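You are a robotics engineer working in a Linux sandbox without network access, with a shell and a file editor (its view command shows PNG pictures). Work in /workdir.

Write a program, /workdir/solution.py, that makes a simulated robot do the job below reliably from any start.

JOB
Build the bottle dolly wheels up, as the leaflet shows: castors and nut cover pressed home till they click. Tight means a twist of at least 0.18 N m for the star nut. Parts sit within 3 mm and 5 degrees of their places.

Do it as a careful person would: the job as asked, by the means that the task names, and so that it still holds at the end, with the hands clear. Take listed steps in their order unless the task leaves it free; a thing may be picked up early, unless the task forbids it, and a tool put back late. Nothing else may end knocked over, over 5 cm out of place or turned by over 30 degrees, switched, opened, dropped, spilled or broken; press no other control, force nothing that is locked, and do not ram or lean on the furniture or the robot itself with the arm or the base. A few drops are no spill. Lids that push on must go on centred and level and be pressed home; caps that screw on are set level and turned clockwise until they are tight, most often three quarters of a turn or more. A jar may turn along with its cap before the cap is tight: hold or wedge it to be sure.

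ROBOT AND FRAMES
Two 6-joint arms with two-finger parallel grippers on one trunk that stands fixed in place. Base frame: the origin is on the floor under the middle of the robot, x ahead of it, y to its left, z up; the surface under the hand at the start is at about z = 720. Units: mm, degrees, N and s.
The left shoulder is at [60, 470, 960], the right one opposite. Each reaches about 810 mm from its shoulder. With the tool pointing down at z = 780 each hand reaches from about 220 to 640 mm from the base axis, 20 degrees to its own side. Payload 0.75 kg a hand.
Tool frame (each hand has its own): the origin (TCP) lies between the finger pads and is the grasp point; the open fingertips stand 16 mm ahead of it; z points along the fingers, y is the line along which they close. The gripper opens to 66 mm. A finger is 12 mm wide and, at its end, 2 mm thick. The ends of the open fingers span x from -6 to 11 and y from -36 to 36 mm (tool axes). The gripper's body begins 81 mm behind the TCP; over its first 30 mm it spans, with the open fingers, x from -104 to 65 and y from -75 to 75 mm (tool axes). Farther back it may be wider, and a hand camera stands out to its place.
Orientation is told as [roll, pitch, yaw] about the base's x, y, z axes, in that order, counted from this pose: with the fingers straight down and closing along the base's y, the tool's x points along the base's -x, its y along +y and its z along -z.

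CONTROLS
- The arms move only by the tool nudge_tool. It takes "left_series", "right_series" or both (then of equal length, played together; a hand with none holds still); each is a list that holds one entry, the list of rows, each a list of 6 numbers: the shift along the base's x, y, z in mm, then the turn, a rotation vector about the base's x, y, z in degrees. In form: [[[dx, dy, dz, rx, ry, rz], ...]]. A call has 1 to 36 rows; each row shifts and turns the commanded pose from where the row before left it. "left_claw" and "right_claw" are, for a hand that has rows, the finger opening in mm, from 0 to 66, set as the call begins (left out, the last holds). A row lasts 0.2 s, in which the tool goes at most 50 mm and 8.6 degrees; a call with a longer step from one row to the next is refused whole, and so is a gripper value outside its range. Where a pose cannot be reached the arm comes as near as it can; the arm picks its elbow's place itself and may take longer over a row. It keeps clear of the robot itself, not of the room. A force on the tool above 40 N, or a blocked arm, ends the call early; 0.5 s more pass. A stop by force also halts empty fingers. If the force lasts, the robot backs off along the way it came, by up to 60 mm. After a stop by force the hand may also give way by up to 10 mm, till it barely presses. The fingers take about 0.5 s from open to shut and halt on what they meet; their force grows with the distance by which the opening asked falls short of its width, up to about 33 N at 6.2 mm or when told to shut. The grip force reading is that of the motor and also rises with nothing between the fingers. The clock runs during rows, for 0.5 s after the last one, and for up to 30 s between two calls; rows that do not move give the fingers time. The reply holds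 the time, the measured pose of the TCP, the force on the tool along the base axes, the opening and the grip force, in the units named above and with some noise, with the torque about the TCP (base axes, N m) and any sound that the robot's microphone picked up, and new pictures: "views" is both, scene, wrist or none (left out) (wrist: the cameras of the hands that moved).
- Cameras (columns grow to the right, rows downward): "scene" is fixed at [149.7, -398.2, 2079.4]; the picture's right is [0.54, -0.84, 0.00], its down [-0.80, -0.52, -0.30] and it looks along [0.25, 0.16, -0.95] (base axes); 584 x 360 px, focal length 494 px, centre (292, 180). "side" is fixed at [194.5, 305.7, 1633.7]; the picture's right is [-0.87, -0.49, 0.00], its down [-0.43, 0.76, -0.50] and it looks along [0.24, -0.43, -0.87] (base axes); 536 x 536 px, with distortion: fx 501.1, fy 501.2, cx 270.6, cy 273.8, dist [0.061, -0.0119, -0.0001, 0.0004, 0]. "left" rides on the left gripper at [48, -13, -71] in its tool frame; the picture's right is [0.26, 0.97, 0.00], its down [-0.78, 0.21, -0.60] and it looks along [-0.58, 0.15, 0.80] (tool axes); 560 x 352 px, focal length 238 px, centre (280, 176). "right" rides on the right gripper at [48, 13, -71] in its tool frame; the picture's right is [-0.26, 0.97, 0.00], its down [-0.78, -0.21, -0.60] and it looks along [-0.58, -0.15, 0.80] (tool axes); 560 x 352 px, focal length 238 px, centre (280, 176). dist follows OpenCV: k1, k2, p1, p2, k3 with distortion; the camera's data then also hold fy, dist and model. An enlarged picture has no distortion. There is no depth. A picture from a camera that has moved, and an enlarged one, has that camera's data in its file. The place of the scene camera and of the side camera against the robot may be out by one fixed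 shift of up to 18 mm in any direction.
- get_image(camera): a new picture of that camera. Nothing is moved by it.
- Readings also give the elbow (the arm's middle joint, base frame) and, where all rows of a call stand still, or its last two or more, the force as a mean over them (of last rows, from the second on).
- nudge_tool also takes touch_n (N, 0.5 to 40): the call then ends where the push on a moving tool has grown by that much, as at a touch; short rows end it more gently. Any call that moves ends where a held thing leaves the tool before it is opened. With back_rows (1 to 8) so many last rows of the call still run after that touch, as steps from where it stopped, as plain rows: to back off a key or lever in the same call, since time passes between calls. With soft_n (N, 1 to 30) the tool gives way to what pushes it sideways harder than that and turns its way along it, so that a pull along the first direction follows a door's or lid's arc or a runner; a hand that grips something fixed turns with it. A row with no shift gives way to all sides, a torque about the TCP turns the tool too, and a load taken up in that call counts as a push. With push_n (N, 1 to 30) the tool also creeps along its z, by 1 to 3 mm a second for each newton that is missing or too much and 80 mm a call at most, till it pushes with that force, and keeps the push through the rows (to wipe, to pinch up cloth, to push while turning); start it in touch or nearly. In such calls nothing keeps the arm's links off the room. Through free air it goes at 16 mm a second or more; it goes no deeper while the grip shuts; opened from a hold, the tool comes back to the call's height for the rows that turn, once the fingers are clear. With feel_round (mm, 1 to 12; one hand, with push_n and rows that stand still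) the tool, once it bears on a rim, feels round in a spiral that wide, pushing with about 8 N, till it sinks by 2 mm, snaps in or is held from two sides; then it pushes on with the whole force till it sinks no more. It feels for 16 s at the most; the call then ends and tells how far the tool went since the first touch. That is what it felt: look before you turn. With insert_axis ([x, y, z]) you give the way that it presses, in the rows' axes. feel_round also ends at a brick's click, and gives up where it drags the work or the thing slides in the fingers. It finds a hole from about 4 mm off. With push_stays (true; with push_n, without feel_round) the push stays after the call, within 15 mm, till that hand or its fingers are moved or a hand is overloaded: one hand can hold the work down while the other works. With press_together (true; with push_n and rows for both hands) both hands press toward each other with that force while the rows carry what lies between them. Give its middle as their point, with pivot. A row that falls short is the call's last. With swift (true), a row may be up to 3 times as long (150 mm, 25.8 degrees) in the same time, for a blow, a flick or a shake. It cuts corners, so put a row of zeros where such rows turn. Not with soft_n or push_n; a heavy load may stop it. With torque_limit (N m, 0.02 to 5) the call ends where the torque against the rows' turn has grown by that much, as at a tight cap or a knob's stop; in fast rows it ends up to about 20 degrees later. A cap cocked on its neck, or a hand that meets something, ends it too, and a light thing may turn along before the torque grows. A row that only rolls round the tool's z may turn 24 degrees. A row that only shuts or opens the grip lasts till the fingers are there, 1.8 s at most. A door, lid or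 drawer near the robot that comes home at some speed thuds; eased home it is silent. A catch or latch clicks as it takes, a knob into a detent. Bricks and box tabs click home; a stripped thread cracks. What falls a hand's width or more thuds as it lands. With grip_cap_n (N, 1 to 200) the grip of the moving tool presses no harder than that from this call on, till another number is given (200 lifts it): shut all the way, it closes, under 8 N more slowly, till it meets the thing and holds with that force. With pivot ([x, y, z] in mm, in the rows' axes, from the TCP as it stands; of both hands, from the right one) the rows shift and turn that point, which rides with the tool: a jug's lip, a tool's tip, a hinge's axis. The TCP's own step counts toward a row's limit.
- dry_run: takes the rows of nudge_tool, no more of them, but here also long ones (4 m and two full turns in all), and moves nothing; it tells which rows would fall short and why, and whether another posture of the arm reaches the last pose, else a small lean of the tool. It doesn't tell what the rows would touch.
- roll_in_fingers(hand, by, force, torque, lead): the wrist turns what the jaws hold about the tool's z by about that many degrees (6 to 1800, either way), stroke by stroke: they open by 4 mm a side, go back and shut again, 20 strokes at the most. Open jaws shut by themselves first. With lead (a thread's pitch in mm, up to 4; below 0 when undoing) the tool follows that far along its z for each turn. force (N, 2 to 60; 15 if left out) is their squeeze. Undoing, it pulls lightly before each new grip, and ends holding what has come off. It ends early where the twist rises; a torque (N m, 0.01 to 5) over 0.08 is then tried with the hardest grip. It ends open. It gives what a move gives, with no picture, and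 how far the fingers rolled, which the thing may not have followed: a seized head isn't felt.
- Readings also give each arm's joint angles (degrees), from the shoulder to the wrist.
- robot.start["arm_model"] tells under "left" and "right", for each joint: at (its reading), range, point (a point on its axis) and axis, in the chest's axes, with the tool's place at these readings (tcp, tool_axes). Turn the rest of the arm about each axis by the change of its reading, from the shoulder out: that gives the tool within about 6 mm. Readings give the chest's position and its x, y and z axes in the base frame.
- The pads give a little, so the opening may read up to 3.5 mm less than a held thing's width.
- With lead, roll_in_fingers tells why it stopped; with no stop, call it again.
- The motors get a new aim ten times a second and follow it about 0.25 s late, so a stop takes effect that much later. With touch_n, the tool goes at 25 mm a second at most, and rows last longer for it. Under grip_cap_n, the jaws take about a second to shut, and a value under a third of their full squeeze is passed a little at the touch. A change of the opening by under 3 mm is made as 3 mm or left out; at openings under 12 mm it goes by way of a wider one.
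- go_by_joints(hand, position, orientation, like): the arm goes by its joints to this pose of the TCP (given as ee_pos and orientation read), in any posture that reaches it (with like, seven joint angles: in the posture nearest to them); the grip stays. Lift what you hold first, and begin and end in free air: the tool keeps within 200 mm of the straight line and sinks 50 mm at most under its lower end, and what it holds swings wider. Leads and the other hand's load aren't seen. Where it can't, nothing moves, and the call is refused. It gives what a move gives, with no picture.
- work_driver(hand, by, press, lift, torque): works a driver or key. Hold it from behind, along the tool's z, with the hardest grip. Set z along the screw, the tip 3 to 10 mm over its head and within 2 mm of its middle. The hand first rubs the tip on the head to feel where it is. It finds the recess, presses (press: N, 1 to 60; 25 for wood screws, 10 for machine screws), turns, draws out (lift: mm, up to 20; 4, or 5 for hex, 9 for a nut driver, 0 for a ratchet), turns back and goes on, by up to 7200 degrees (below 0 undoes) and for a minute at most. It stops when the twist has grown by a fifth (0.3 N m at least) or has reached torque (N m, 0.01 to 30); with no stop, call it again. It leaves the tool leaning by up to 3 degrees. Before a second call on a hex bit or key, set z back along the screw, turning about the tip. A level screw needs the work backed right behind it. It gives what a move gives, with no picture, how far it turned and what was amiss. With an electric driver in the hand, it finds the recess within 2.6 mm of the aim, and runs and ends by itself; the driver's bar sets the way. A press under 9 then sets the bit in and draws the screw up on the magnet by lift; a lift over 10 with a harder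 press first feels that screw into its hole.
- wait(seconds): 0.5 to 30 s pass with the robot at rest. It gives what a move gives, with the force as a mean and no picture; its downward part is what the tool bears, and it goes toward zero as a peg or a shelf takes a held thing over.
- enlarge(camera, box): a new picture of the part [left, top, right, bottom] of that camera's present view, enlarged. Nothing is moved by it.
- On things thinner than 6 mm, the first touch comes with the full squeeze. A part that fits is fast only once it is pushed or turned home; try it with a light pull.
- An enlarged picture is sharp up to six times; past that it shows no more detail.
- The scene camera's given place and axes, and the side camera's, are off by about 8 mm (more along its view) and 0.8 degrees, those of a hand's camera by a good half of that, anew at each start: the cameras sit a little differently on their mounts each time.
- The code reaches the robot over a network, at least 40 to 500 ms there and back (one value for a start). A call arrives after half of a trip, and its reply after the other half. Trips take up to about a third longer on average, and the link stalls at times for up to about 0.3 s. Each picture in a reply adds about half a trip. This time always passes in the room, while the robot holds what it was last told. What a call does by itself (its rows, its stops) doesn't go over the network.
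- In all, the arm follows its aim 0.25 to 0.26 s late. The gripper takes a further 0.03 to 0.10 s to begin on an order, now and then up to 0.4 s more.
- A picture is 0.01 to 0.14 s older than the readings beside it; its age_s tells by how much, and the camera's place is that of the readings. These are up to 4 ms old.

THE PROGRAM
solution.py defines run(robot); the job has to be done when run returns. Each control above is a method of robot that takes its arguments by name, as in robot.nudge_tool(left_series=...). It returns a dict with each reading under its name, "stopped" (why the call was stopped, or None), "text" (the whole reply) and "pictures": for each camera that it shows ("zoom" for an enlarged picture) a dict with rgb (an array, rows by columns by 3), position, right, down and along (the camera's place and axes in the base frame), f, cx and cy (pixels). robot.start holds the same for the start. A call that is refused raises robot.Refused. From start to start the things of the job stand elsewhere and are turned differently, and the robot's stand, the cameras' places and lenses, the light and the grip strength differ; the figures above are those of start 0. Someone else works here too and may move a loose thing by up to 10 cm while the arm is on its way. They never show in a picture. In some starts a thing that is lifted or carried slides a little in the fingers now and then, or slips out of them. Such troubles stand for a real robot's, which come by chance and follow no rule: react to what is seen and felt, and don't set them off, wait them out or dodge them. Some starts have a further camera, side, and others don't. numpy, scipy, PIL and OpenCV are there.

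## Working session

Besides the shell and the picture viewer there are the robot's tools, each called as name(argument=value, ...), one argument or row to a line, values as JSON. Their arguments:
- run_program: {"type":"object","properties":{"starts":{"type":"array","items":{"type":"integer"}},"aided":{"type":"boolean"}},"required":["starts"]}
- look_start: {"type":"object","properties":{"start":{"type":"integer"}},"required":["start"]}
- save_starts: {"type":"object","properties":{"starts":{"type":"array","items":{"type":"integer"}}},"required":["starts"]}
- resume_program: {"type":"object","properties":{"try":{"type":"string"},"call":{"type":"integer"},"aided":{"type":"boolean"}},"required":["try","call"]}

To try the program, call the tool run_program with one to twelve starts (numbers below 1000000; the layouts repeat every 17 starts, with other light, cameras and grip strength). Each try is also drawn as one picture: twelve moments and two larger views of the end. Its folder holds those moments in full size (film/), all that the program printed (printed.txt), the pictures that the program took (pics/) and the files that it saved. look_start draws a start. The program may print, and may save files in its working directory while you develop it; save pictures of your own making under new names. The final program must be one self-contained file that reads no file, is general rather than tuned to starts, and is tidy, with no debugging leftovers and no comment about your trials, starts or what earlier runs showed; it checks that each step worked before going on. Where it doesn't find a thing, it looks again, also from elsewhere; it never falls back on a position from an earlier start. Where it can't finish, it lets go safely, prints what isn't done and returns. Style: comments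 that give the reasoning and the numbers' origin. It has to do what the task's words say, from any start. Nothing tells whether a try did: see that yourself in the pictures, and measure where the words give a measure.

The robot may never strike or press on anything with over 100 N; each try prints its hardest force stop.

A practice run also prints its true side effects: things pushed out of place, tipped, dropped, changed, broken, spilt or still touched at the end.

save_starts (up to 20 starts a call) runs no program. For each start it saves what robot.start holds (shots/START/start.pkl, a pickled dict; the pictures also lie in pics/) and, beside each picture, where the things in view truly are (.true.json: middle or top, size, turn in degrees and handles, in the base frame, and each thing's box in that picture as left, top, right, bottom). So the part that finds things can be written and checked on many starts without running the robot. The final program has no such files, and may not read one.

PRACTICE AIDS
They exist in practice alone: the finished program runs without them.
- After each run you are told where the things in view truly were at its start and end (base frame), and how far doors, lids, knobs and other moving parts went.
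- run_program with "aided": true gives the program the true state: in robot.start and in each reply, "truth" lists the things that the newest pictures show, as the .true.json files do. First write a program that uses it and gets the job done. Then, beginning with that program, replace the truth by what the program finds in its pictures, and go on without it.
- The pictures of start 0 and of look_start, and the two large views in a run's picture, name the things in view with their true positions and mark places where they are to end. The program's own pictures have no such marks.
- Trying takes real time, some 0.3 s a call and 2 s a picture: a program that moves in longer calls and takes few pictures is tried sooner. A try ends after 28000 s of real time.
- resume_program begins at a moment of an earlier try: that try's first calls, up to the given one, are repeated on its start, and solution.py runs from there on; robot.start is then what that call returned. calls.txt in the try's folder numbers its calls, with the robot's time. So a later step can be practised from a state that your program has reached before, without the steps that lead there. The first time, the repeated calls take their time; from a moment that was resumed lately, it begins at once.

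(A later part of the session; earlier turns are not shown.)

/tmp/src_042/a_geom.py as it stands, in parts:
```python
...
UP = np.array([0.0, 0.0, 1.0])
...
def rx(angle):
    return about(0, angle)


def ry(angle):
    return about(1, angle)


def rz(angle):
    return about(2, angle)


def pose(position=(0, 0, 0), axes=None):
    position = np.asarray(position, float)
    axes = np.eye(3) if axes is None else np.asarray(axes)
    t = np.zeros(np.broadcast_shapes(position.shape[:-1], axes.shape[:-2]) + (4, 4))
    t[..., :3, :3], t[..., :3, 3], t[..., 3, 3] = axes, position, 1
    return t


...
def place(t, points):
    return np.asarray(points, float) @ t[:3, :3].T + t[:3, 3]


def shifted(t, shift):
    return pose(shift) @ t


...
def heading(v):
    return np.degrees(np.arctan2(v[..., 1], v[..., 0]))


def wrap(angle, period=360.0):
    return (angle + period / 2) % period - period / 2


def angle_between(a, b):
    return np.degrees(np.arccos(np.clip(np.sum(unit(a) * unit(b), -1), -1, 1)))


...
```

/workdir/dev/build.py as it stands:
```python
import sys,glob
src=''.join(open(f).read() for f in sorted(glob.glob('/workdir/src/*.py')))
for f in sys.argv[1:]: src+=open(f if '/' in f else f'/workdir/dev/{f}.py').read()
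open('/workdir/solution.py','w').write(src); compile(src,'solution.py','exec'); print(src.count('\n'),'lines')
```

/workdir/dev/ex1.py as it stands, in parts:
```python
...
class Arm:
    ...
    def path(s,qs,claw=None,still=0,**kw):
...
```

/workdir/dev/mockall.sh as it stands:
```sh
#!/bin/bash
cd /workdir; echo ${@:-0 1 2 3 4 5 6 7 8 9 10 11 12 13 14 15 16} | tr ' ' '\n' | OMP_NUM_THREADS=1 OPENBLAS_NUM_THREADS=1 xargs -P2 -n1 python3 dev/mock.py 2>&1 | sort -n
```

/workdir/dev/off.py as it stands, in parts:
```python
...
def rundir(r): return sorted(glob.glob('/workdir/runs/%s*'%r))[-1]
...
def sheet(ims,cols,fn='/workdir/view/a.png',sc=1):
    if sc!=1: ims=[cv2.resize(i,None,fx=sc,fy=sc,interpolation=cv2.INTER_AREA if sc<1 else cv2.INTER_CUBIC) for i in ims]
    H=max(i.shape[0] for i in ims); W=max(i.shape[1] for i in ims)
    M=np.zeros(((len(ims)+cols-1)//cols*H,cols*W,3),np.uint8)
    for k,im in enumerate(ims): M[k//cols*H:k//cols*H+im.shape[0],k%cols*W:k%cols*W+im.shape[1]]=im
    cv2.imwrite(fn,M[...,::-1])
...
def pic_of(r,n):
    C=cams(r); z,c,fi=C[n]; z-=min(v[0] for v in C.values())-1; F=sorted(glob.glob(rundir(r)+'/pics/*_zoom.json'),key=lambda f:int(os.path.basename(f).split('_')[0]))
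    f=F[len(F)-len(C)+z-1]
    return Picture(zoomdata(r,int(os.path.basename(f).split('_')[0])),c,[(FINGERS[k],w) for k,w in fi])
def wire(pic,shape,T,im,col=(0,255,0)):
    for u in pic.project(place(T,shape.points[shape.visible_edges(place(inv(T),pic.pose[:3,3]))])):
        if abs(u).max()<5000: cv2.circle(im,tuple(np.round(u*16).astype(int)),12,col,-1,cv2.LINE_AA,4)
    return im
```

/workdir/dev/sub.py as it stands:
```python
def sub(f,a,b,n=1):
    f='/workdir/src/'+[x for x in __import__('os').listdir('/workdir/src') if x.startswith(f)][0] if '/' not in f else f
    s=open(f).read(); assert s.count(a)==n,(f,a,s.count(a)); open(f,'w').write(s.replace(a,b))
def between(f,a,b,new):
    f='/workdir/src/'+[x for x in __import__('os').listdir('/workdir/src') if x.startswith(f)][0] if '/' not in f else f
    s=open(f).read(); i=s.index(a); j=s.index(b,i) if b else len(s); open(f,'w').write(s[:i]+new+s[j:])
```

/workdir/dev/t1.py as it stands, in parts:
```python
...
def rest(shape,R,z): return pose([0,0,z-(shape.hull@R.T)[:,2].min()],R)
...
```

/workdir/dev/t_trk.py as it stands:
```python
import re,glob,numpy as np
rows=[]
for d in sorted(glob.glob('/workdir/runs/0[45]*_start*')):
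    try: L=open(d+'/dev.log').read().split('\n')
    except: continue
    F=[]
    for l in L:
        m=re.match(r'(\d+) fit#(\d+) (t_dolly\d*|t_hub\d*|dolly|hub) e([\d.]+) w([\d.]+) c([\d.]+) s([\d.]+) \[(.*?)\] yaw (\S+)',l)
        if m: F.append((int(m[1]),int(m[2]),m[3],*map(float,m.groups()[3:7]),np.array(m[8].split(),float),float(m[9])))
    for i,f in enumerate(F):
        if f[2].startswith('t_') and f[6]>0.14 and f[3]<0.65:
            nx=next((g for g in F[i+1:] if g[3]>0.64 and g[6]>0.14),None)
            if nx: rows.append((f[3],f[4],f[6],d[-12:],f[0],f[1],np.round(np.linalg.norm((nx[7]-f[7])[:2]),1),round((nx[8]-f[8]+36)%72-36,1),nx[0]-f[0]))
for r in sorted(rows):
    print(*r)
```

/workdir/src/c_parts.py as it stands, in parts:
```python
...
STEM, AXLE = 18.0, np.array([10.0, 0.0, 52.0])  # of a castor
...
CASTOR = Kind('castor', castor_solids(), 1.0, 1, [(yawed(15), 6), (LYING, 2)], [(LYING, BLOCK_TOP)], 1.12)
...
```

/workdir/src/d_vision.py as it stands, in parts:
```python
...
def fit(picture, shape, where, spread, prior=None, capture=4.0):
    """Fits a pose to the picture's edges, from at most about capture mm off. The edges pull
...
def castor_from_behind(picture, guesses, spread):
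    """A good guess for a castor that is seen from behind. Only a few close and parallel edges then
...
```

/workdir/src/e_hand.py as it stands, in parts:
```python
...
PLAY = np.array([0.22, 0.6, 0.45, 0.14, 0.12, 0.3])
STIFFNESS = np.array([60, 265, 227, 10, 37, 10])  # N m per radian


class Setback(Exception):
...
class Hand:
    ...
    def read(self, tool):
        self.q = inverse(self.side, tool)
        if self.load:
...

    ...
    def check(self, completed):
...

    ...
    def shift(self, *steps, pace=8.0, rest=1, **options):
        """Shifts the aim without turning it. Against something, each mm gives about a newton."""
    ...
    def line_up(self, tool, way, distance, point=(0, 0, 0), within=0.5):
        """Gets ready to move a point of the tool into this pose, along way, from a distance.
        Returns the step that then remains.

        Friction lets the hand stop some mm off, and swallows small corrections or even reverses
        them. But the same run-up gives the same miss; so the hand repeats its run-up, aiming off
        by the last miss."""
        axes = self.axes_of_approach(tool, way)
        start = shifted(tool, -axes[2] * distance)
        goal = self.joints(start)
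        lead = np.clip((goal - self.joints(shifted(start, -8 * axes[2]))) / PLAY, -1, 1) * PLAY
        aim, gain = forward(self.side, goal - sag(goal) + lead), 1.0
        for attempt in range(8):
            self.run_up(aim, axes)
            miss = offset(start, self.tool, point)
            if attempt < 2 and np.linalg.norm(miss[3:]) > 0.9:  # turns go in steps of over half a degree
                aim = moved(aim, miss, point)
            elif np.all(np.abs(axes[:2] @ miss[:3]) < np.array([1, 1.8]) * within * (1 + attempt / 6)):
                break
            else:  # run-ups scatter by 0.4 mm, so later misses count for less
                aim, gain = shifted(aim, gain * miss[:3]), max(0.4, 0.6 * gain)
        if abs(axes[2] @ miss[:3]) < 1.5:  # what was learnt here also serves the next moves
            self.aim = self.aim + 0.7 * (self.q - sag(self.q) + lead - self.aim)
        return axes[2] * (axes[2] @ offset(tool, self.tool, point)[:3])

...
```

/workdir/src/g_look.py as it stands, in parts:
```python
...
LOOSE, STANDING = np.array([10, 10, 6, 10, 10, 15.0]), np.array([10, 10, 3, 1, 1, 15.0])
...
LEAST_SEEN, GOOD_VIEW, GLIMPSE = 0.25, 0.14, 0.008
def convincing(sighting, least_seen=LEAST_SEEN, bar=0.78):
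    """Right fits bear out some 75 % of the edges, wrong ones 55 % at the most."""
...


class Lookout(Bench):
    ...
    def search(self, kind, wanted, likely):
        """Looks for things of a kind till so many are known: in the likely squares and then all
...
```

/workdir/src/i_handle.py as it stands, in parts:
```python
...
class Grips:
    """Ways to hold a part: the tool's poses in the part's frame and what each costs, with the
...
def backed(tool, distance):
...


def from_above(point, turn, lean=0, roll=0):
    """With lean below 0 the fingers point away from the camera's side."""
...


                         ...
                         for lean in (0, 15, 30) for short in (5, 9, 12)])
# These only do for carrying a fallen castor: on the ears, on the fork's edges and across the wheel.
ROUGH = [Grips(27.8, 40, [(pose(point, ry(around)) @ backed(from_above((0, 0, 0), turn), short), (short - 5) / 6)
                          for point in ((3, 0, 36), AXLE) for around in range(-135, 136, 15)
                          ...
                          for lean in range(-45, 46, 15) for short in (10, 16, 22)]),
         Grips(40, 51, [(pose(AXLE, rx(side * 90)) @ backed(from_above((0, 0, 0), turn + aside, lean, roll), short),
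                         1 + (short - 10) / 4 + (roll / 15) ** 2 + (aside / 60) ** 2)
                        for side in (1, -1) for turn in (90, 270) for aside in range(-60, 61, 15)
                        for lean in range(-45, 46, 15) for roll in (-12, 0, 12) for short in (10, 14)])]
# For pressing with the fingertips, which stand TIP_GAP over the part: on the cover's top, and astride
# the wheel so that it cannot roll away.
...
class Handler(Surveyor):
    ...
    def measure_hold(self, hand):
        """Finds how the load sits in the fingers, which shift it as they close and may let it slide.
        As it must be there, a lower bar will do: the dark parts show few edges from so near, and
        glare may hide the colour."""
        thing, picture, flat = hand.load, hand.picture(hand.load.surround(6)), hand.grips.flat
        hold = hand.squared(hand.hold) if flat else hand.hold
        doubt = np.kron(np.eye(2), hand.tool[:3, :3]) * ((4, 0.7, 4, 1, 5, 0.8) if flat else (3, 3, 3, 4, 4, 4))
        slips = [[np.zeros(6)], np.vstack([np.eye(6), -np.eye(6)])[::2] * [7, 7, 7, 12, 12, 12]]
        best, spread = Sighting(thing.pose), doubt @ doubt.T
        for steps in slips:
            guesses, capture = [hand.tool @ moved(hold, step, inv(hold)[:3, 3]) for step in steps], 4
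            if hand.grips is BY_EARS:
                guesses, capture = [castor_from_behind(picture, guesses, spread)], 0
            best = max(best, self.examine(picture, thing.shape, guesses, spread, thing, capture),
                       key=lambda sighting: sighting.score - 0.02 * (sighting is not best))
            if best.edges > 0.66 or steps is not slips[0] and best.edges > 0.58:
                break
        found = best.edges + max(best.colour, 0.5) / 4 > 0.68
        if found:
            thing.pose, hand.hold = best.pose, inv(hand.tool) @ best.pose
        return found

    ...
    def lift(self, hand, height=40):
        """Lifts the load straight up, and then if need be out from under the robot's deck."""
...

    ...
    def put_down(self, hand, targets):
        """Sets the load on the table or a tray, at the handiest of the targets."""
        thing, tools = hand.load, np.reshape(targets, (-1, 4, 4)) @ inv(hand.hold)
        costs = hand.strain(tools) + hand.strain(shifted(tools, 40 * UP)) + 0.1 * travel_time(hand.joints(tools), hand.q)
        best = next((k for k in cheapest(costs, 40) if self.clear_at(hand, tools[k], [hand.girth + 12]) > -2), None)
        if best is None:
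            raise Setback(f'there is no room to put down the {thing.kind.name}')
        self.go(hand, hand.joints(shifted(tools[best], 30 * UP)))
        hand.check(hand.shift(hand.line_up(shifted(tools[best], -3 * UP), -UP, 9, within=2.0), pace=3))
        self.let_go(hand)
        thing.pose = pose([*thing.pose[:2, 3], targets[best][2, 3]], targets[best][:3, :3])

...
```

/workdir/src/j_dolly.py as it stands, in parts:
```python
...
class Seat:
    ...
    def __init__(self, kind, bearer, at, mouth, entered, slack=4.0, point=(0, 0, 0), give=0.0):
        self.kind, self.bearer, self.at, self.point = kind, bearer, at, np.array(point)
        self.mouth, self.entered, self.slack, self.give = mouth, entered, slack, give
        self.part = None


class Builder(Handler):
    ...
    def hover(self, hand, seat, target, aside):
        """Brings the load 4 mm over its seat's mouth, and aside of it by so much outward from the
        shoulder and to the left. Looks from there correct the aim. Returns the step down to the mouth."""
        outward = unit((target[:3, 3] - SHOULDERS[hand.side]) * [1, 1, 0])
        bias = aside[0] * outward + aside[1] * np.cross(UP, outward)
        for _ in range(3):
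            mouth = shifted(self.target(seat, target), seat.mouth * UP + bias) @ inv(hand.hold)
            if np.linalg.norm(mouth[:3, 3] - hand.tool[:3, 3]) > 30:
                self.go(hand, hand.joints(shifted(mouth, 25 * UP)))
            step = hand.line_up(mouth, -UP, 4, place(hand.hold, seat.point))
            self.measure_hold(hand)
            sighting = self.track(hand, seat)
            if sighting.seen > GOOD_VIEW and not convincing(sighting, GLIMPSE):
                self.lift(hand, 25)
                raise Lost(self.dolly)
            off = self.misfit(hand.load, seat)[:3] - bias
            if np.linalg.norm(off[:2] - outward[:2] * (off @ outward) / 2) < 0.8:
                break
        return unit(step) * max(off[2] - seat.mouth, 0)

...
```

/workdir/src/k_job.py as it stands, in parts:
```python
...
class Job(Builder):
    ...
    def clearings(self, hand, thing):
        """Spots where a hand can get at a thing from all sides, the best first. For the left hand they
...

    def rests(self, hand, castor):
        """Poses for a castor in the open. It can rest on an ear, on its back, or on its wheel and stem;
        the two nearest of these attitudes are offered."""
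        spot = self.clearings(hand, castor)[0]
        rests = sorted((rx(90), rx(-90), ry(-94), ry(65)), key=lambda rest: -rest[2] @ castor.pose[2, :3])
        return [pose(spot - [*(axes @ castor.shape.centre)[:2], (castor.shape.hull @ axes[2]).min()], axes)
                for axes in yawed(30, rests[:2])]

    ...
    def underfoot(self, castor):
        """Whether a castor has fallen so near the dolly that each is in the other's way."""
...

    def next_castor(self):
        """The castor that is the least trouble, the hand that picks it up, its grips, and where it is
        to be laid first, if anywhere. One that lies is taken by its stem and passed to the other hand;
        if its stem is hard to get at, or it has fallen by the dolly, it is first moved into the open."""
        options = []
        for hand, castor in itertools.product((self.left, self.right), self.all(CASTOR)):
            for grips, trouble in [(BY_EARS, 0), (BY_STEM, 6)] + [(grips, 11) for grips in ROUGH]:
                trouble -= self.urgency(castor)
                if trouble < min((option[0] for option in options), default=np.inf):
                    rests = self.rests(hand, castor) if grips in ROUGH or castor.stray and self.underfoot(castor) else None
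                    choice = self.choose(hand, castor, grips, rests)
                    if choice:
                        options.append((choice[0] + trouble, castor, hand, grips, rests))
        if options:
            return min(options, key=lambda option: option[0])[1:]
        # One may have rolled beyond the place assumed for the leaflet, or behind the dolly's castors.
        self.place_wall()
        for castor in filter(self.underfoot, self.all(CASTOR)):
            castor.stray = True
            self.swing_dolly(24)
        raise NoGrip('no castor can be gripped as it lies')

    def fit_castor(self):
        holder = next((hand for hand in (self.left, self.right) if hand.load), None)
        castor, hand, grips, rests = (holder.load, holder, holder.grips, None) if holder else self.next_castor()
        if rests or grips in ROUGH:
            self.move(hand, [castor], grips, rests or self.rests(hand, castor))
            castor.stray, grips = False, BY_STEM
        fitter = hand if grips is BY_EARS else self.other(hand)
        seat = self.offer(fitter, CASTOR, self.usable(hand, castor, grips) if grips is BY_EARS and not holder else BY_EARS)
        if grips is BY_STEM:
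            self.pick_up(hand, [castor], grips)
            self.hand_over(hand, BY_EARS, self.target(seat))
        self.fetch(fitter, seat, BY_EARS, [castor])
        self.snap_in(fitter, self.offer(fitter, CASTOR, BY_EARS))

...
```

```bash
cd /workdir; grep -h 't_dolly' runs/055_start148/dev.log | head -3; cat dev/lg.sh
```

```text
[152 268] fit#72 t_dolly e0.75 w0.73 c0.96 s0.53 [355.2 -43.8 746.5] yaw 12.4 tilt 0.1 px/mm 2.0
[158 279] fit#75 t_dolly e0.76 w0.69 c0.85 s0.13 [355.9 -40.9 745.7] yaw 12.4 tilt 0.0 px/mm 1.6
[162 285] fit#78 t_dolly e0.81 w0.77 c0.85 s0.14 [355.  -40.7 746. ] yaw 12.5 tilt 0.0 px/mm 1.6
#!/bin/bash
# lg.sh RUNPREFIX FROM TO [exclude-regex]
d=$(ls -d /workdir/runs/$1* | tail -1)
awk -F'[][ ]' -v a=${2:-0} -v b=${3:-99999} '$2>=a && $2<=b' $d/dev.log | sed 's/  */ /g; s/ px\/mm.*//; s/^\[\([0-9]*\) [0-9]*\]/\1/; s/nudge \(. [0-9]*\) \[[^]]*\]/\1/' | grep -Ev "${4:-shifted|t_hub|^[0-9]* . 7 }" | cut -c1-${W:-130}
```

```bash
cd /workdir; sed -i "s/m=re.match(r'(\\\\d+) fit#/m=re.match(r'\\\\[(\\\\d+) \\\\d+\\\\] fit#/" dev/t_trk.py; sed -i "s/\] yaw (\\\\S+)/] yaw +(\\\\S+)/; s/f\[3\]<0.65/f[3]<0.62/" dev/t_trk.py; grep -n re.match dev/t_trk.py; python3 dev/t_trk.py | grep -v start148 | head -70
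```

```text
8:        m=re.match(r'\[(\d+) \d+\] fit#(\d+) (t_dolly\d*|t_hub\d*|dolly|hub) e([\d.]+) w([\d.]+) c([\d.]+) s([\d.]+) \[(.*?)\] yaw +(\S+)',l)
0.27 0.18 0.19 /046_start73 1425 807 36.8 -2.4 6
0.28 0.2 0.21 /046_start73 973 516 33.0 -0.1 2
0.35 0.19 0.15 /046_start73 1032 554 33.0 0.4 5
0.48 0.42 0.34 052_start119 617 301 3.0 -13.2 1
0.48 0.42 0.37 /047_start97 727 393 1.0 -3.3 1
0.49 0.45 0.42 /047_start68 510 236 3.6 -10.0 1
0.54 0.45 0.35 055_start149 438 217 8.7 -1.0 42
0.55 0.45 0.36 055_start149 435 214 8.8 -0.9 45
0.55 0.47 0.37 055_start149 432 211 8.9 -0.8 48
0.56 0.49 0.31 052_start126 482 251 16.2 0.1 98
0.56 0.49 0.32 052_start126 479 248 16.0 0.2 101
0.56 0.55 0.23 /047_start79 331 170 0.7 0.7 31
0.56 0.56 0.31 /046_start74 455 214 12.1 -0.8 176
0.57 0.48 0.4 /047_start89 434 219 8.7 1.4 41
0.57 0.52 0.33 055_start146 633 279 12.0 -2.4 155
0.57 0.54 0.34 /046_start75 393 206 1.7 1.6 8
0.57 0.55 0.33 055_start146 625 273 12.3 -2.5 163
0.58 0.41 0.15 /046_start73 1291 723 2.3 -2.0 6
0.58 0.42 0.16 /046_start73 1133 616 2.4 -2.3 8
0.58 0.49 0.39 /047_start89 437 222 8.8 1.5 38
0.58 0.49 0.46 055_start152 449 226 1.0 -0.1 6
0.58 0.52 0.2 /046_start73 1434 811 0.9 -1.4 7
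0.58 0.55 0.31 055_start146 630 276 12.0 -2.4 158
0.59 0.52 0.33 /046_start74 452 211 11.4 0.0 179
0.59 0.53 0.16 055_start145 436 212 11.8 -0.1 5
0.59 0.53 0.3 /047_start86 511 248 3.4 -14.5 8
0.59 0.54 0.36 052_start122 543 265 8.3 -0.1 98
0.59 0.55 0.34 052_start122 546 268 8.1 -0.1 95
0.59 0.56 0.33 /046_start74 342 173 2.7 -0.4 8
0.6 0.44 0.36 /047_start95 623 292 13.3 0.1 80
0.6 0.48 0.17 051_start111 373 189 12.4 -0.1 5
0.6 0.48 0.42 /046_start75 484 237 0.4 -0.2 14
0.6 0.51 0.15 052_start133 411 213 13.2 -0.1 8
0.6 0.51 0.32 052_start135 547 253 0.9 -0.3 9
0.6 0.51 0.34 052_start123 483 254 8.3 -0.8 37
0.6 0.53 0.35 051_start108 471 222 2.2 0.3 166
0.6 0.53 0.41 051_start105 2018 1156 8.9 -1.2 155
0.6 0.54 0.42 /047_start84 575 289 9.8 -1.1 163
0.6 0.54 0.47 /047_start89 428 216 8.6 -0.4 47
0.6 0.55 0.38 051_start115 507 260 6.7 -0.7 36
0.6 0.56 0.35 055_start149 399 197 1.3 0.4 14
0.6 0.56 0.36 /047_start95 633 298 13.6 0.6 70
0.61 0.43 0.36 055_start147 435 226 1.5 0.2 8
0.61 0.44 0.35 /047_start95 630 295 13.4 0.1 73
0.61 0.47 0.27 /047_start88 510 269 4.8 -10.4 8
0.61 0.48 0.15 055_start147 164 82 37.0 0.4 3
0.61 0.5 0.34 /047_start84 544 273 4.6 -4.4 9
0.61 0.53 0.25 051_start111 471 228 5.0 -16.6 23
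0.61 0.53 0.26 /047_start86 489 241 3.2 -14.4 30
0.61 0.53 0.29 /046_start74 403 192 2.2 -0.1 14
0.61 0.53 0.42 051_start105 2015 1153 8.9 -1.2 158
0.61 0.54 0.34 052_start123 480 251 8.1 -1.0 40
0.61 0.54 0.37 051_start108 468 219 2.2 0.3 169
0.61 0.55 0.44 /047_start84 578 292 9.7 -1.1 160
0.61 0.56 0.35 /046_start76 446 215 8.0 -1.0 42
0.61 0.56 0.41 051_start115 504 257 6.6 -0.7 39
0.61 0.57 0.23 /047_start97 610 345 0.9 0.0 14
0.61 0.57 0.26 051_start114 453 245 0.2 0.1 14
0.61 0.57 0.31 /046_start77 510 261 1.0 0.5 6
0.61 0.57 0.34 /046_start76 449 218 8.0 -1.0 39
0.61 0.57 0.34 051_start102 546 260 10.8 0.1 164
0.61 0.57 0.55 /047_start84 451 233 1.8 0.1 5
0.61 0.58 0.31 /046_start81 446 216 14.5 1.0 113
0.61 0.58 0.31 /046_start81 449 219 14.4 1.0 110
0.61 0.58 0.34 /047_start98 532 255 12.3 0.5 126
0.61 0.58 0.35 055_start149 377 190 1.6 0.2 36
0.61 0.58 0.4 051_start111 479 231 0.3 -1.4 15
0.61 0.59 0.18 052_start129 190 91 44.2 33.3 7
0.61 0.59 0.41 051_start115 383 207 0.6 -0.1 6
0.61 0.6 0.38 /047_start79 356 186 1.1 1.0 6
```

```bash
cd /workdir; cat > /tmp/p1.py <<'E'
exec(open('/workdir/dev/sub.py').read())
sub('j', """        self.part = None
""", """        self.part, self.doubted = None, False
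""")
sub('j', """            if sighting.seen > GOOD_VIEW and not convincing(sighting, GLIMPSE):
                self.lift(hand, 25)
""", """            if sighting.seen > GOOD_VIEW and sighting.edges < 0.5 and not seat.doubted:
                seat.doubted = True  # if it does not fit the next time either, it is only hard to see from here
                self.lift(hand, 25)
""")
sub('i', """# These only do for carrying a fallen castor: on the ears, on the fork's edges and across the wheel.
ROUGH = [""", """BY_WHEEL = Grips(40, 51, [(pose(AXLE, rx(side * 90)) @ backed(from_above((0, 0, 0), turn + aside, lean, roll), short),
                           1 + (short - 10) / 4 + (roll / 15) ** 2 + (aside / 60) ** 2)
                          for side in (1, -1) for turn in (90, 270) for aside in range(-60, 61, 15)
                          for lean in range(-45, 46, 15) for roll in (-12, 0, 12) for short in (10, 14)])
# These only do for carrying a fallen castor: on the ears, on the fork's edges and across the wheel.
ROUGH = [""")
sub('i', """         Grips(40, 51, [(pose(AXLE, rx(side * 90)) @ backed(from_above((0, 0, 0), turn + aside, lean, roll), short),
                         1 + (short - 10) / 4 + (roll / 15) ** 2 + (aside / 60) ** 2)
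                        for side in (1, -1) for turn in (90, 270) for aside in range(-60, 61, 15)
                        for lean in range(-45, 46, 15) for roll in (-12, 0, 12) for short in (10, 14)])]
""", """         BY_WHEEL]
""")
sub('i', """                guesses, capture = [castor_from_behind(picture, guesses, spread)], 0
""", """                guesses, capture = [castor_from_behind(picture, guesses, spread)], 0
            if hand.grips is BY_WHEEL:  # the fork swings freely about the axle
                guesses += [guesses[0] @ pose(AXLE, ry(turn)) @ pose(-AXLE) for turn in range(12, 360, 12)]
""")
sub('i', """        hand.check(hand.shift(hand.line_up(shifted(tools[best], -3 * UP), -UP, 9, within=2.0), pace=3))
""", """        step = hand.line_up(shifted(tools[best], -3 * UP), -UP, 9, within=2.0)
        if hand.force[2] < HELD_UP:  # else it has touched down already
            hand.check(hand.shift(step, pace=3))
""")
sub('e', """STIFFNESS = np.array([60, 265, 227, 10, 37, 10])  # N m per radian
""", """STIFFNESS = np.array([60, 265, 227, 10, 37, 10])  # N m per radian
HELD_UP = 14.0  # N: more than the joints' friction reads as on the way down
""")
sub('e', """            if attempt < 2 and np.linalg.norm(miss[3:]) > 0.9:""", """            if self.force[2] > HELD_UP:  # aiming off would only press harder
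                break
            if attempt < 2 and np.linalg.norm(miss[3:]) > 0.9:""")
sub('k', """    def rests(self, hand, castor):
        \"\"\"Poses for a castor in the open. It can rest on an ear, on its back, or on its wheel and stem;
        the two nearest of these attitudes are offered.\"\"\"
        spot = self.clearings(hand, castor)[0]
        rests = sorted((rx(90), rx(-90), ry(-94), ry(65)), key=lambda rest: -rest[2] @ castor.pose[2, :3])
""", """    def rests(self, hand, castor, grips):
        \"\"\"Poses for a castor in the open. It can rest on an ear, on its back, or on its wheel and stem;
        the two nearest of these attitudes are offered. Held by its wheel it has to go on an ear, as
        its fork would else hang down.\"\"\"
        spot, rests = self.clearings(hand, castor)[0], [rx(90), rx(-90)] + [ry(-94), ry(65)] * (grips is not BY_WHEEL)
        rests.sort(key=lambda rest: -rest[2] @ castor.pose[2, :3])
""")
sub('k', """                    rests = self.rests(hand, castor) if grips in ROUGH or castor.stray and self.underfoot(castor) else None
""", """                    in_the_way = castor.stray and self.underfoot(castor)
                    rests = self.rests(hand, castor, grips) if grips in ROUGH or in_the_way else None
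""")
sub('k', "rests or self.rests(hand, castor))", "rests or self.rests(hand, castor, grips))")
E
python3 /tmp/p1.py; grep -n "rests(" src/*.py dev/*.py | head; cat dev/off.py | head -80; 
# Fz in run-ups (7/8-row nudges) in earlier runs
grep -h -E 'nudge [lr] (7|8|9) ' runs/05[125]*/dev.log | head -3
```

```text
src/k_job.py:305:    def rests(self, hand, castor, grips):
src/k_job.py:335:                    rests = self.rests(hand, castor, grips) if grips in ROUGH or in_the_way else None
src/k_job.py:352:            self.move(hand, [castor], grips, rests or self.rests(hand, castor, grips))
import os,sys,glob,json
_cwd=os.getcwd(); os.chdir('/tmp')
exec(''.join(open(f).read() for f in sorted(glob.glob('/workdir/src/*.py')))+open('/workdir/dev/hooks.py').read())
os.chdir(_cwd)
def rundir(r): return sorted(glob.glob('/workdir/runs/%s*'%r))[-1]
def zoomdata(r,n):
    d=json.load(open(rundir(r)+'/pics/%03d_zoom.json'%n)); d['rgb']=cv2.imread(rundir(r)+'/pics/%03d_zoom.png'%n)[...,::-1].copy(); return d
def loadck(r,n):
    class U(pickle.Unpickler):
        def persistent_load(s,i): return None if i=='robot' else KINDS[i[1:]] if i[0]=='K' else KINDS[i[1:]].shape if i[0]=='S' else globals()[i[1:]]
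    return U(open(rundir(r)+'/ck_%d.pkl'%n,'rb')).load()[0]
def sheet(ims,cols,fn='/workdir/view/a.png',sc=1):
    if sc!=1: ims=[cv2.resize(i,None,fx=sc,fy=sc,interpolation=cv2.INTER_AREA if sc<1 else cv2.INTER_CUBIC) for i in ims]
    H=max(i.shape[0] for i in ims); W=max(i.shape[1] for i in ims)
    M=np.zeros(((len(ims)+cols-1)//cols*H,cols*W,3),np.uint8)
    for k,im in enumerate(ims): M[k//cols*H:k//cols*H+im.shape[0],k%cols*W:k%cols*W+im.shape[1]]=im
    cv2.imwrite(fn,M[...,::-1])
def cams(r):
    out={}
    with open(rundir(r)+'/cams.pkl','rb') as f:
        while True:
            try: n,z,c,fi=pickle.load(f); out[n]=(z,c,fi)
            except EOFError: return out
def pic_of(r,n):
    C=cams(r); z,c,fi=C[n]; z-=min(v[0] for v in C.values())-1; F=sorted(glob.glob(rundir(r)+'/pics/*_zoom.json'),key=lambda f:int(os.path.basename(f).split('_')[0]))
    f=F[len(F)-len(C)+z-1]
    return Picture(zoomdata(r,int(os.path.basename(f).split('_')[0])),c,[(FINGERS[k],w) for k,w in fi])
def wire(pic,shape,T,im,col=(0,255,0)):
    for u in pic.project(place(T,shape.points[shape.visible_edges(place(inv(T),pic.pose[:3,3]))])):
        if abs(u).max()<5000: cv2.circle(im,tuple(np.round(u*16).astype(int)),12,col,-1,cv2.LINE_AA,4)
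    return im
[62 99]    nudge r 8 [  0.3   3.3 -32.9  -0.4   0.5  -0.1]  -> [532.3, -122.8, 798.5] F [0.9, -0.2, 2.2] M [-0.02, 0.06, -0.03] w 40.0 
[63 101]    nudge r 8 [-1.3  1.7 -1.7  0.   0.   0. ]  -> [530.8, -122.9, 793.2] F [-3.0, -2.2, 1.2] M [-0.07, 0.01, 0.04] w 40.0 
[64 104]    nudge r 8 [0.2 1.1 2.2 0.  0.  0. ]  -> [532.3, -121.5, 798.2] F [0.7, 0.6, 2.3] M [-0.07, 0.01, 0.01] w 40.0 
```

```bash
cd /workdir; cat > /tmp/q.py <<'E'
import re,glob,numpy as np
out=[]
for d in sorted(glob.glob('/workdir/runs/05[125]_start*')):
    L=open(d+'/dev.log').read().split('\n')
    for i,l in enumerate(L):
        if 'lined up' in l:
            for k in range(i-1,max(i-9,0),-1):
                m=re.search(r'nudge [lr] (\d+) .*-> \[(.*?)\] F \[(.*?)\]',L[k])
                if not m or int(m[1]) not in (8,9): break
                out.append((float(m[3].split(',')[2]),d[-12:],L[k][:11],m[2]))
F=np.array([o[0] for o in out]); print(len(F),np.percentile(F,[50,90,99,99.5]))
for o in sorted(out)[::-1][:25]: print(o)
E
python3 /tmp/q.py
cat > /tmp/t.py <<'E'
exec(open('/workdir/dev/off.py').read())
import time
r='055_start148'
p=pic_of(r,972)
L=[l for l in open(rundir(r)+'/dev.log') if 'fit#470' in l]; print(L)
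F=pickle.load(open(rundir(r)+'/fits.pkl','rb')) if os.path.exists(rundir(r)+'/fits.pkl') else None
print(type(F))
E
python3 /tmp/t.py; cat dev/fits.py
```

```text
5694 [1.2 2.  2.7 2.9]
(26.3, '055_start148', '[977 1872] ', '400.8, -401.7, 810.4')
(9.0, '055_start148', '[989 1901] ', '391.9, -379.1, 789.1')
(8.7, '055_start148', '[982 1885] ', '298.4, -384.4, 771.4')
(8.5, '052_start133', '[108 186]  ', '447.2, 324.7, 762.4')
(6.5, '052_start135', '[110 163]  ', '496.8, 223.2, 767.7')
(6.4, '051_start105', '[523 727]  ', '399.8, 238.9, 769.5')
(3.6, '052_start123', '[734 1195] ', '486.0, 87.9, 848.9')
(3.6, '052_start120', '[715 1146] ', '317.1, -292.7, 772.1')
(3.4, '055_start149', '[200 304]  ', '333.7, 228.1, 769.8')
(3.4, '055_start147', '[787 1318] ', '330.3, 64.3, 803.1')
(3.4, '055_start143', '[442 594]  ', '363.1, -285.4, 758.8')
(3.3, '055_start147', '[771 1290] ', '331.6, 69.5, 800.5')
(3.2, '055_start148', '[145 258]  ', '282.4, 218.1, 766.9')
(3.2, '055_start146', '[433 677]  ', '376.6, -406.0, 759.6')
(3.1, '055_start145', '[103 150]  ', '538.7, 239.0, 771.1')
(3.1, '051_start105', '[1138 1562]', '406.2, 240.3, 755.6')
(3.0, '055_start148', '[574 1125] ', '244.5, -345.8, 763.5')
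(3.0, '055_start146', '[584 931]  ', '457.4, -125.7, 802.8')
(3.0, '052_start127', '[454 787]  ', '374.3, -9.6, 806.1')
(3.0, '052_start127', '[379 643]  ', '296.0, -411.5, 765.3')
(3.0, '052_start120', '[298 463]  ', '266.0, 280.2, 769.3')
(3.0, '051_start105', '[3108 4462]', '304.4, 192.0, 774.9')
(3.0, '051_start105', '[3107 4460]', '307.0, 195.1, 774.6')
(3.0, '051_start105', '[2909 4181]', '253.6, 47.5, 796.9')
(3.0, '051_start105', '[1936 2700]', '363.0, -36.7, 807.1')
['[972 1860] fit#470 castor e0.29 w0.26 c0.58 s0.89 [ 450.8 -305.3  785.8] yaw -53.9 tilt 63.7 px/mm 6.0\n']
<class 'NoneType'>
import sys,glob,cv2,numpy as np
run=sorted(glob.glob('/workdir/runs/%s*'%sys.argv[1]))[-1]; F=sorted(glob.glob(run+'/fits/*.jpg'))
want=eval(sys.argv[2]) if len(sys.argv)>2 else None
F=[f for f in F if want is None or (want in f if isinstance(want,str) else int(f.split('/')[-1].split('_')[0]) in want)]
cols=int(sys.argv[3]) if len(sys.argv)>3 else 6; W=min(1700//cols,840); H=W*352//560
M=np.zeros(((len(F)+cols-1)//cols*H,cols*W,3),np.uint8)
for k,f in enumerate(F): M[k//cols*H:k//cols*H+H,k%cols*W:k%cols*W+W]=cv2.resize(cv2.imread(f),(W,H),interpolation=cv2.INTER_AREA if W<560 else cv2.INTER_CUBIC)
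cv2.imwrite('/workdir/view/a.png',M); print(run,len(F))
```

```bash
cd /workdir; sed -i 's/^HELD_UP = 14.0 .*/HELD_UP = 10.0  # N; on the way down the joints'"'"' friction reads as 4 N at the most/' src/e_hand.py; cat > /tmp/t.py <<'E'
exec(open('/workdir/dev/off.py').read())
import time
r='055_start148'
p0=pic_of(r,966); p=pic_of(r,972)
# pose before the grip: refit from the logged values
best=None
for ax in range(0,360,15):
  for yw in range(0,360,15):
    A=rz(yw)@rx(63.8)@rz(ax)
    if abs(wrap(heading(A[:,0])+49.5))<12:
        g=pose(np.array([450.8,-305.8,746.7])-A@CASTOR.shape.centre,A)
        s=fit(p0,CASTOR.shape,g,LOOSE,capture=5)
        if best is None or s.score>best.score: best=s
print(best.edges,place(best.pose,CASTOR.shape.centre), 'axle tilt',angle_between(best.pose[:3,1],UP))
g=shifted(best.pose,[0,-0.9,38.2])
t=time.time()
S=[fit(p,CASTOR.shape,g@pose(AXLE,ry(t_))@pose(-AXLE),(3,3,3,4,4,4),capture=4) for t_ in range(0,360,12)]
print(time.time()-t,[round(s.edges,2) for s in S])
b=max(S,key=lambda s:s.score); print(b.edges,b.colour,b.seen)
sheet([wire(p,CASTOR.shape,b.pose,p.rgb.copy())],1,sc=1.5)
E
python3 /tmp/t.py
```

```text
0.6605406521824025 [ 450.84 -305.8   746.75] axle tilt 61.58794226038727
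0.9202616214752197 [np.float64(0.28), np.float64(0.26), np.float64(0.32), np.float64(0.32), np.float64(0.39), np.float64(0.39), np.float64(0.4), np.float64(0.37), np.float64(0.37), np.float64(0.39), np.float64(0.39), np.float64(0.38), np.float64(0.39), np.float64(0.34), np.float64(0.34), np.float64(0.36), np.float64(0.4), np.float64(0.39), np.float64(0.43), np.float64(0.45), np.float64(0.45), np.float64(0.44), np.float64(0.69), np.float64(0.69), np.float64(0.69), np.float64(0.49), np.float64(0.48), np.float64(0.38), np.float64(0.3), np.float64(0.27)]
0.6917718049482491 0.8936845641275539 0.7745268002132578
```

View /workdir/view/a.png

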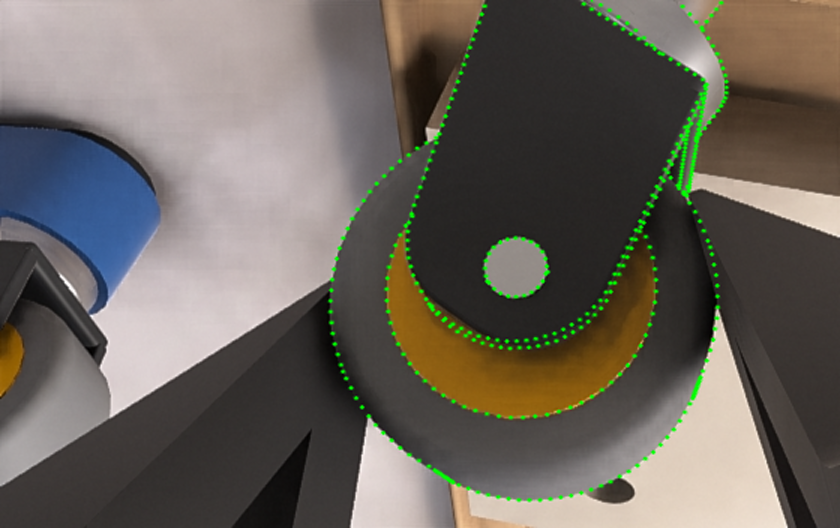

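```bash
cd /workdir; python3 dev/build.py hooks; (dev/mockall.sh > /tmp/mock.out 2>&1 &); cat src/a_geom.py src/b_shape.py
```

```text
2630 lines
import copy
import functools
import itertools
import re

import cv2
import numpy as np
from scipy.optimize import least_squares
from scipy.spatial import ConvexHull, cKDTree
from scipy.spatial.transform import Rotation

# ---------------------------------------------------------------------------------------------
# Geometry. Poses are 4 x 4 matrices, lengths mm, angles degrees.
# ---------------------------------------------------------------------------------------------

UP = np.array([0.0, 0.0, 1.0])
DOWN_AXES = np.diag([-1.0, 1.0, -1.0])  # the tool's axes at orientation [0, 0, 0]


def unit(v):
    v = np.asarray(v, float)
    return v / np.maximum(np.linalg.norm(v, axis=-1, keepdims=True), 1e-12)


def rot(vector):
    return Rotation.from_rotvec(np.asarray(vector, float), degrees=True).as_matrix()


def rotvec(matrix):
    return Rotation.from_matrix(matrix).as_rotvec(degrees=True)


def about(axis, angle):
    """Rotation about the x, y or z axis (0, 1, 2); the angle may be an array."""
    angle = np.radians(np.asarray(angle, float))
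    i, j = (axis + 1) % 3, (axis + 2) % 3
    m = np.zeros(angle.shape + (3, 3))
    m[..., axis, axis] = 1
    m[..., i, i] = m[..., j, j] = np.cos(angle)
    m[..., j, i] = np.sin(angle)
    m[..., i, j] = -np.sin(angle)
    return m


def rx(angle):
    return about(0, angle)


def ry(angle):
    return about(1, angle)


def rz(angle):
    return about(2, angle)


def pose(position=(0, 0, 0), axes=None):
    position = np.asarray(position, float)
    axes = np.eye(3) if axes is None else np.asarray(axes)
    t = np.zeros(np.broadcast_shapes(position.shape[:-1], axes.shape[:-2]) + (4, 4))
    t[..., :3, :3], t[..., :3, 3], t[..., 3, 3] = axes, position, 1
    return t


def inv(t):
    back = np.swapaxes(t[..., :3, :3], -1, -2)
    return pose(-(back @ t[..., :3, 3:])[..., 0], back)


def place(t, points):
    return np.asarray(points, float) @ t[:3, :3].T + t[:3, 3]


def shifted(t, shift):
    return pose(shift) @ t


def turned(t, vector, centre):
    """The pose t, turned by a rotation vector about a point."""
    return pose(centre, rot(vector)) @ pose(-np.asarray(centre, float)) @ t


def heading(v):
    return np.degrees(np.arctan2(v[..., 1], v[..., 0]))


def wrap(angle, period=360.0):
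    return (angle + period / 2) % period - period / 2


def angle_between(a, b):
    return np.degrees(np.arccos(np.clip(np.sum(unit(a) * unit(b), -1), -1, 1)))


def swing(a, b):
    """The smallest rotation vector that takes direction a to direction b."""
    return unit(np.cross(a, b)) * angle_between(a, b)


def nearest_turn(where, like, repeats):
    """A pose turned about its own z, by whole steps of so many to a turn (0: by any amount), to
    come nearest to another."""
    turn = heading((where[:3, :3].T @ like[:3, :3])[:, 0])
    return where @ pose(axes=rz(turn - wrap(turn, 360 / repeats) if repeats else turn))


def circle(radius, centre=(0, 0), start=0.0, end=360.0, step=10.0):
    a = np.radians(np.linspace(start, end, int(np.ceil(abs(end - start) / step)) + 1))
    return np.stack([np.cos(a), np.sin(a)], 1) * radius + centre


def prism(outline, low, high):
    return np.vstack([np.c_[outline, np.full(len(outline), float(z))] for z in (low, high)])


def lathe(profile, centre=(0, 0), step=10.0):
    """Corners of a body of revolution about z from its (radius, height) pairs."""
    return np.vstack([prism(circle(r, centre, step=step)[:-1], z, z) for r, z in profile])


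def box(x, y, z):
    return np.array(list(itertools.product(x, y, z)), float)


# ---------------------------------------------------------------------------------------------
# Shapes: unions of convex solids, with samples along the edges that a picture can show.
# ---------------------------------------------------------------------------------------------

PAINTS = ('yellow', 'blue', 'brown', 'wood', 'dark', 'tyre', 'grey')


class Shape:
    """A part's model. Each solid is (corners, colour); each hole is the (centre, radius, normal)
    of a round rim in one of its faces, or up to 2 mm under it."""

    def __init__(self, solids, holes=(), spacing=1.5, crispness=1.0):
        self.crispness = crispness  # how much better than most shapes' its edges show
        self.corners, self.planes, self.colours, self._sketches = [], [], [], {}
        edges, skin = [], []
        for corners, colour in solids:
            hull = ConvexHull(np.unique(np.round(corners, 6), axis=0))
            self.corners.append(hull.points[hull.vertices])
            self.planes.append(np.unique(np.round(hull.equations, 5), axis=0))
            self.colours.append(colour)
            edges += self._hull_edges(hull)
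            skin.append(self._hull_skin(hull, 2 * spacing))
        for centre, radius, normal in holes:
            normal = np.array(normal, float)
            axes = rot(swing(UP, normal)) if normal[2] > -0.99 else rx(180)
            rim = np.c_[circle(radius), np.zeros(37)] @ axes.T + centre
            edges += [(a, b, normal, normal, True) for a, b in zip(rim, rim[1:])]
        self._sample_edges(edges, spacing)
        self.skin, self.skin_normals = (np.vstack(c) for c in zip(*skin))
        self.skin_colours = np.repeat(self.colours, [len(s[0]) for s in skin])
        outer = self.depth(self.skin + 0.2 * self.skin_normals) < 0
        self.skin, self.skin_normals = self.skin[outer], self.skin_normals[outer]
        self.skin_colours = self.skin_colours[outer]
        every = np.vstack(self.corners)
        self.hull = every[ConvexHull(every).vertices]
        self.centre = (every.min(0) + every.max(0)) / 2
        self.radius = np.linalg.norm(every - self.centre, axis=1).max()

    @staticmethod
    def _hull_edges(hull):
        """Edges as (end, end, normal, normal, sharp). A soft edge shows only as an outline."""
        found = []
        for face, others in enumerate(hull.neighbors):
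            for opposite, other in enumerate(others):
                n1, n2 = hull.equations[face, :3], hull.equations[other, :3]
                if other > face and n1 @ n2 < 0.9999:
                    a, b = hull.points[np.delete(hull.simplices[face], opposite)]
                    found.append((a, b, n1, n2, n1 @ n2 < 0.8))
        return found

    @staticmethod
    def _hull_skin(hull, spacing):
        """Points spread evenly over the surface, with their normals."""
        a, b, c = np.moveaxis(hull.points[hull.simplices], 1, 0)
        area = np.cumsum(np.linalg.norm(np.cross(b - a, c - a), axis=1) / 2)
        k = np.arange(int(area[-1] / spacing ** 2) + 1) + 0.5
        face = np.searchsorted(area, k / len(k) * area[-1])
        u, v = np.sqrt(k * 0.7548776662 % 1)[:, None], (k * 0.5698402910 % 1)[:, None]
        return a[face] * (1 - u) + (b[face] * (1 - v) + c[face] * v) * u, hull.equations[face, :3]

    def _sample_edges(self, edges, spacing):
        a, b, n1, n2, sharp = (np.array(c) for c in zip(*edges))
        length = np.linalg.norm(b - a, axis=1)
        count = np.maximum(1, np.round(length / spacing).astype(int))
        e = np.repeat(np.arange(len(a)), count)
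        part = np.concatenate([(np.arange(n) + 0.5) / n for n in count])[:, None]
        points = a[e] + (b - a)[e] * part
        # Drop what is buried, and seams where two solids are flush: there, material fills half
        # of a small ring round the edge.
        across = np.cross(unit(b - a), n1)[e]
        ring = circle(0.3, start=15, end=345, step=30)
        rim = (n1 == n2).all(1)[e]
        surface = points + n1[e] * (rim * np.clip(self.depth(points), 0, 2))[:, None]
        filled = sum(self.depth(surface + u * n1[e] + v * across) > 0 for u, v in ring)
        keep = (filled < len(ring)) & ~(sharp[e] & (filled == len(ring) // 2) & ~rim)
        e = e[keep]
        self.points, self.surface, self.tangents = points[keep], surface[keep], unit(b - a)[e]
        self.normals, self.sharp = np.stack([n1[e], n2[e]]), sharp[e]
        self.lengths = (length / count)[e]

    def depth(self, points, least=-4.0):
        """How far each point lies inside the shape; below 0, down to least, about how far outside."""
        depth = np.full(len(points), least)
        for corners, planes in zip(self.corners, self.planes):
            near = np.maximum(corners.min(0) - points, points - corners.max(0)).max(1) < -least
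            depth[near] = np.maximum(depth[near], -(points[near] @ planes[:, :3].T + planes[:, 3]).max(1))
        return depth

    def distance(self, points, limit):
        """About how far outside the nearest of the points is, if that is less than limit."""
        points = points[np.linalg.norm(points - self.centre, axis=1) < self.radius + max(limit, 0)]
        for corners, planes in zip(self.corners, self.planes) if len(points) else ():
            near = points[np.maximum(corners.min(0) - points, points - corners.max(0)).max(1) < limit]
            limit = (near @ planes[:, :3].T + planes[:, 3]).max(1).min(initial=limit)
        return limit

    def hides(self, eye, points, swell=-0.15):
        """Whether the shape, grown by swell, lies between the eye and each point."""
        hidden = np.zeros(len(points), bool)
        rays = eye - points
        for corners, planes in zip(self.corners, self.planes):
            middle = corners.mean(0)
            size = np.linalg.norm(corners - middle, axis=1).max() + max(swell, 0)
            off = np.linalg.norm(np.cross(middle - points, unit(rays)), axis=1)
            near = np.flatnonzero(~hidden & (off < size))
            height = points[near] @ planes[:, :3].T + planes[:, 3] - swell
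            slope = rays[near] @ planes[:, :3].T
            cut = -height / np.where(np.abs(slope) < 1e-9, 1e-9, slope)
            enters = np.where(slope < -1e-9, cut, 0).max(1, initial=0)
            leaves = np.where(slope >= -1e-9, cut, 1).min(1, initial=1)
            hidden[near] = enters < leaves
        return hidden

    def visible_edges(self, eye):
        front = np.sum(self.normals * unit(eye - self.points), 2) > 0.02
        seen = np.flatnonzero(np.where(self.sharp, front.any(0), front[0] != front[1]))
        return seen[~self.hides(eye, self.surface[seen])]

    def visible_skin(self, eye):
        seen = np.flatnonzero(np.sum(self.skin_normals * unit(eye - self.skin), 1) > 0.25)
        return seen[~self.hides(eye, self.skin[seen])]

    def sketch(self, eye):
        """A few edge and skin samples that show from about this direction, with the skin samples'
        paints and weights. They are kept, since a search asks for the same directions again."""
        key = tuple(np.round(unit(eye - self.centre) * 6).astype(int))
        if key not in self._sketches:
            eye = self.centre + unit(key) * np.linalg.norm(eye - self.centre)
            edges, skin = self.visible_edges(eye), self.visible_skin(eye)
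            groups = [skin[self.skin_colours[skin] == paint] for paint in PAINTS]
            groups = [thinned(g, min(24, int(2 * len(g) ** 0.5))) for g in groups]
            paints = np.repeat(np.arange(len(PAINTS)), [len(g) for g in groups])
            self._sketches[key] = (thinned(edges, 90), np.concatenate(groups), paints,
                                   np.full(len(paints), 1 / max(len(paints), 1)))
        return self._sketches[key]


def thinned(items, count):
    return items[np.linspace(0, len(items) - 1, min(count, len(items))).astype(int)]
```

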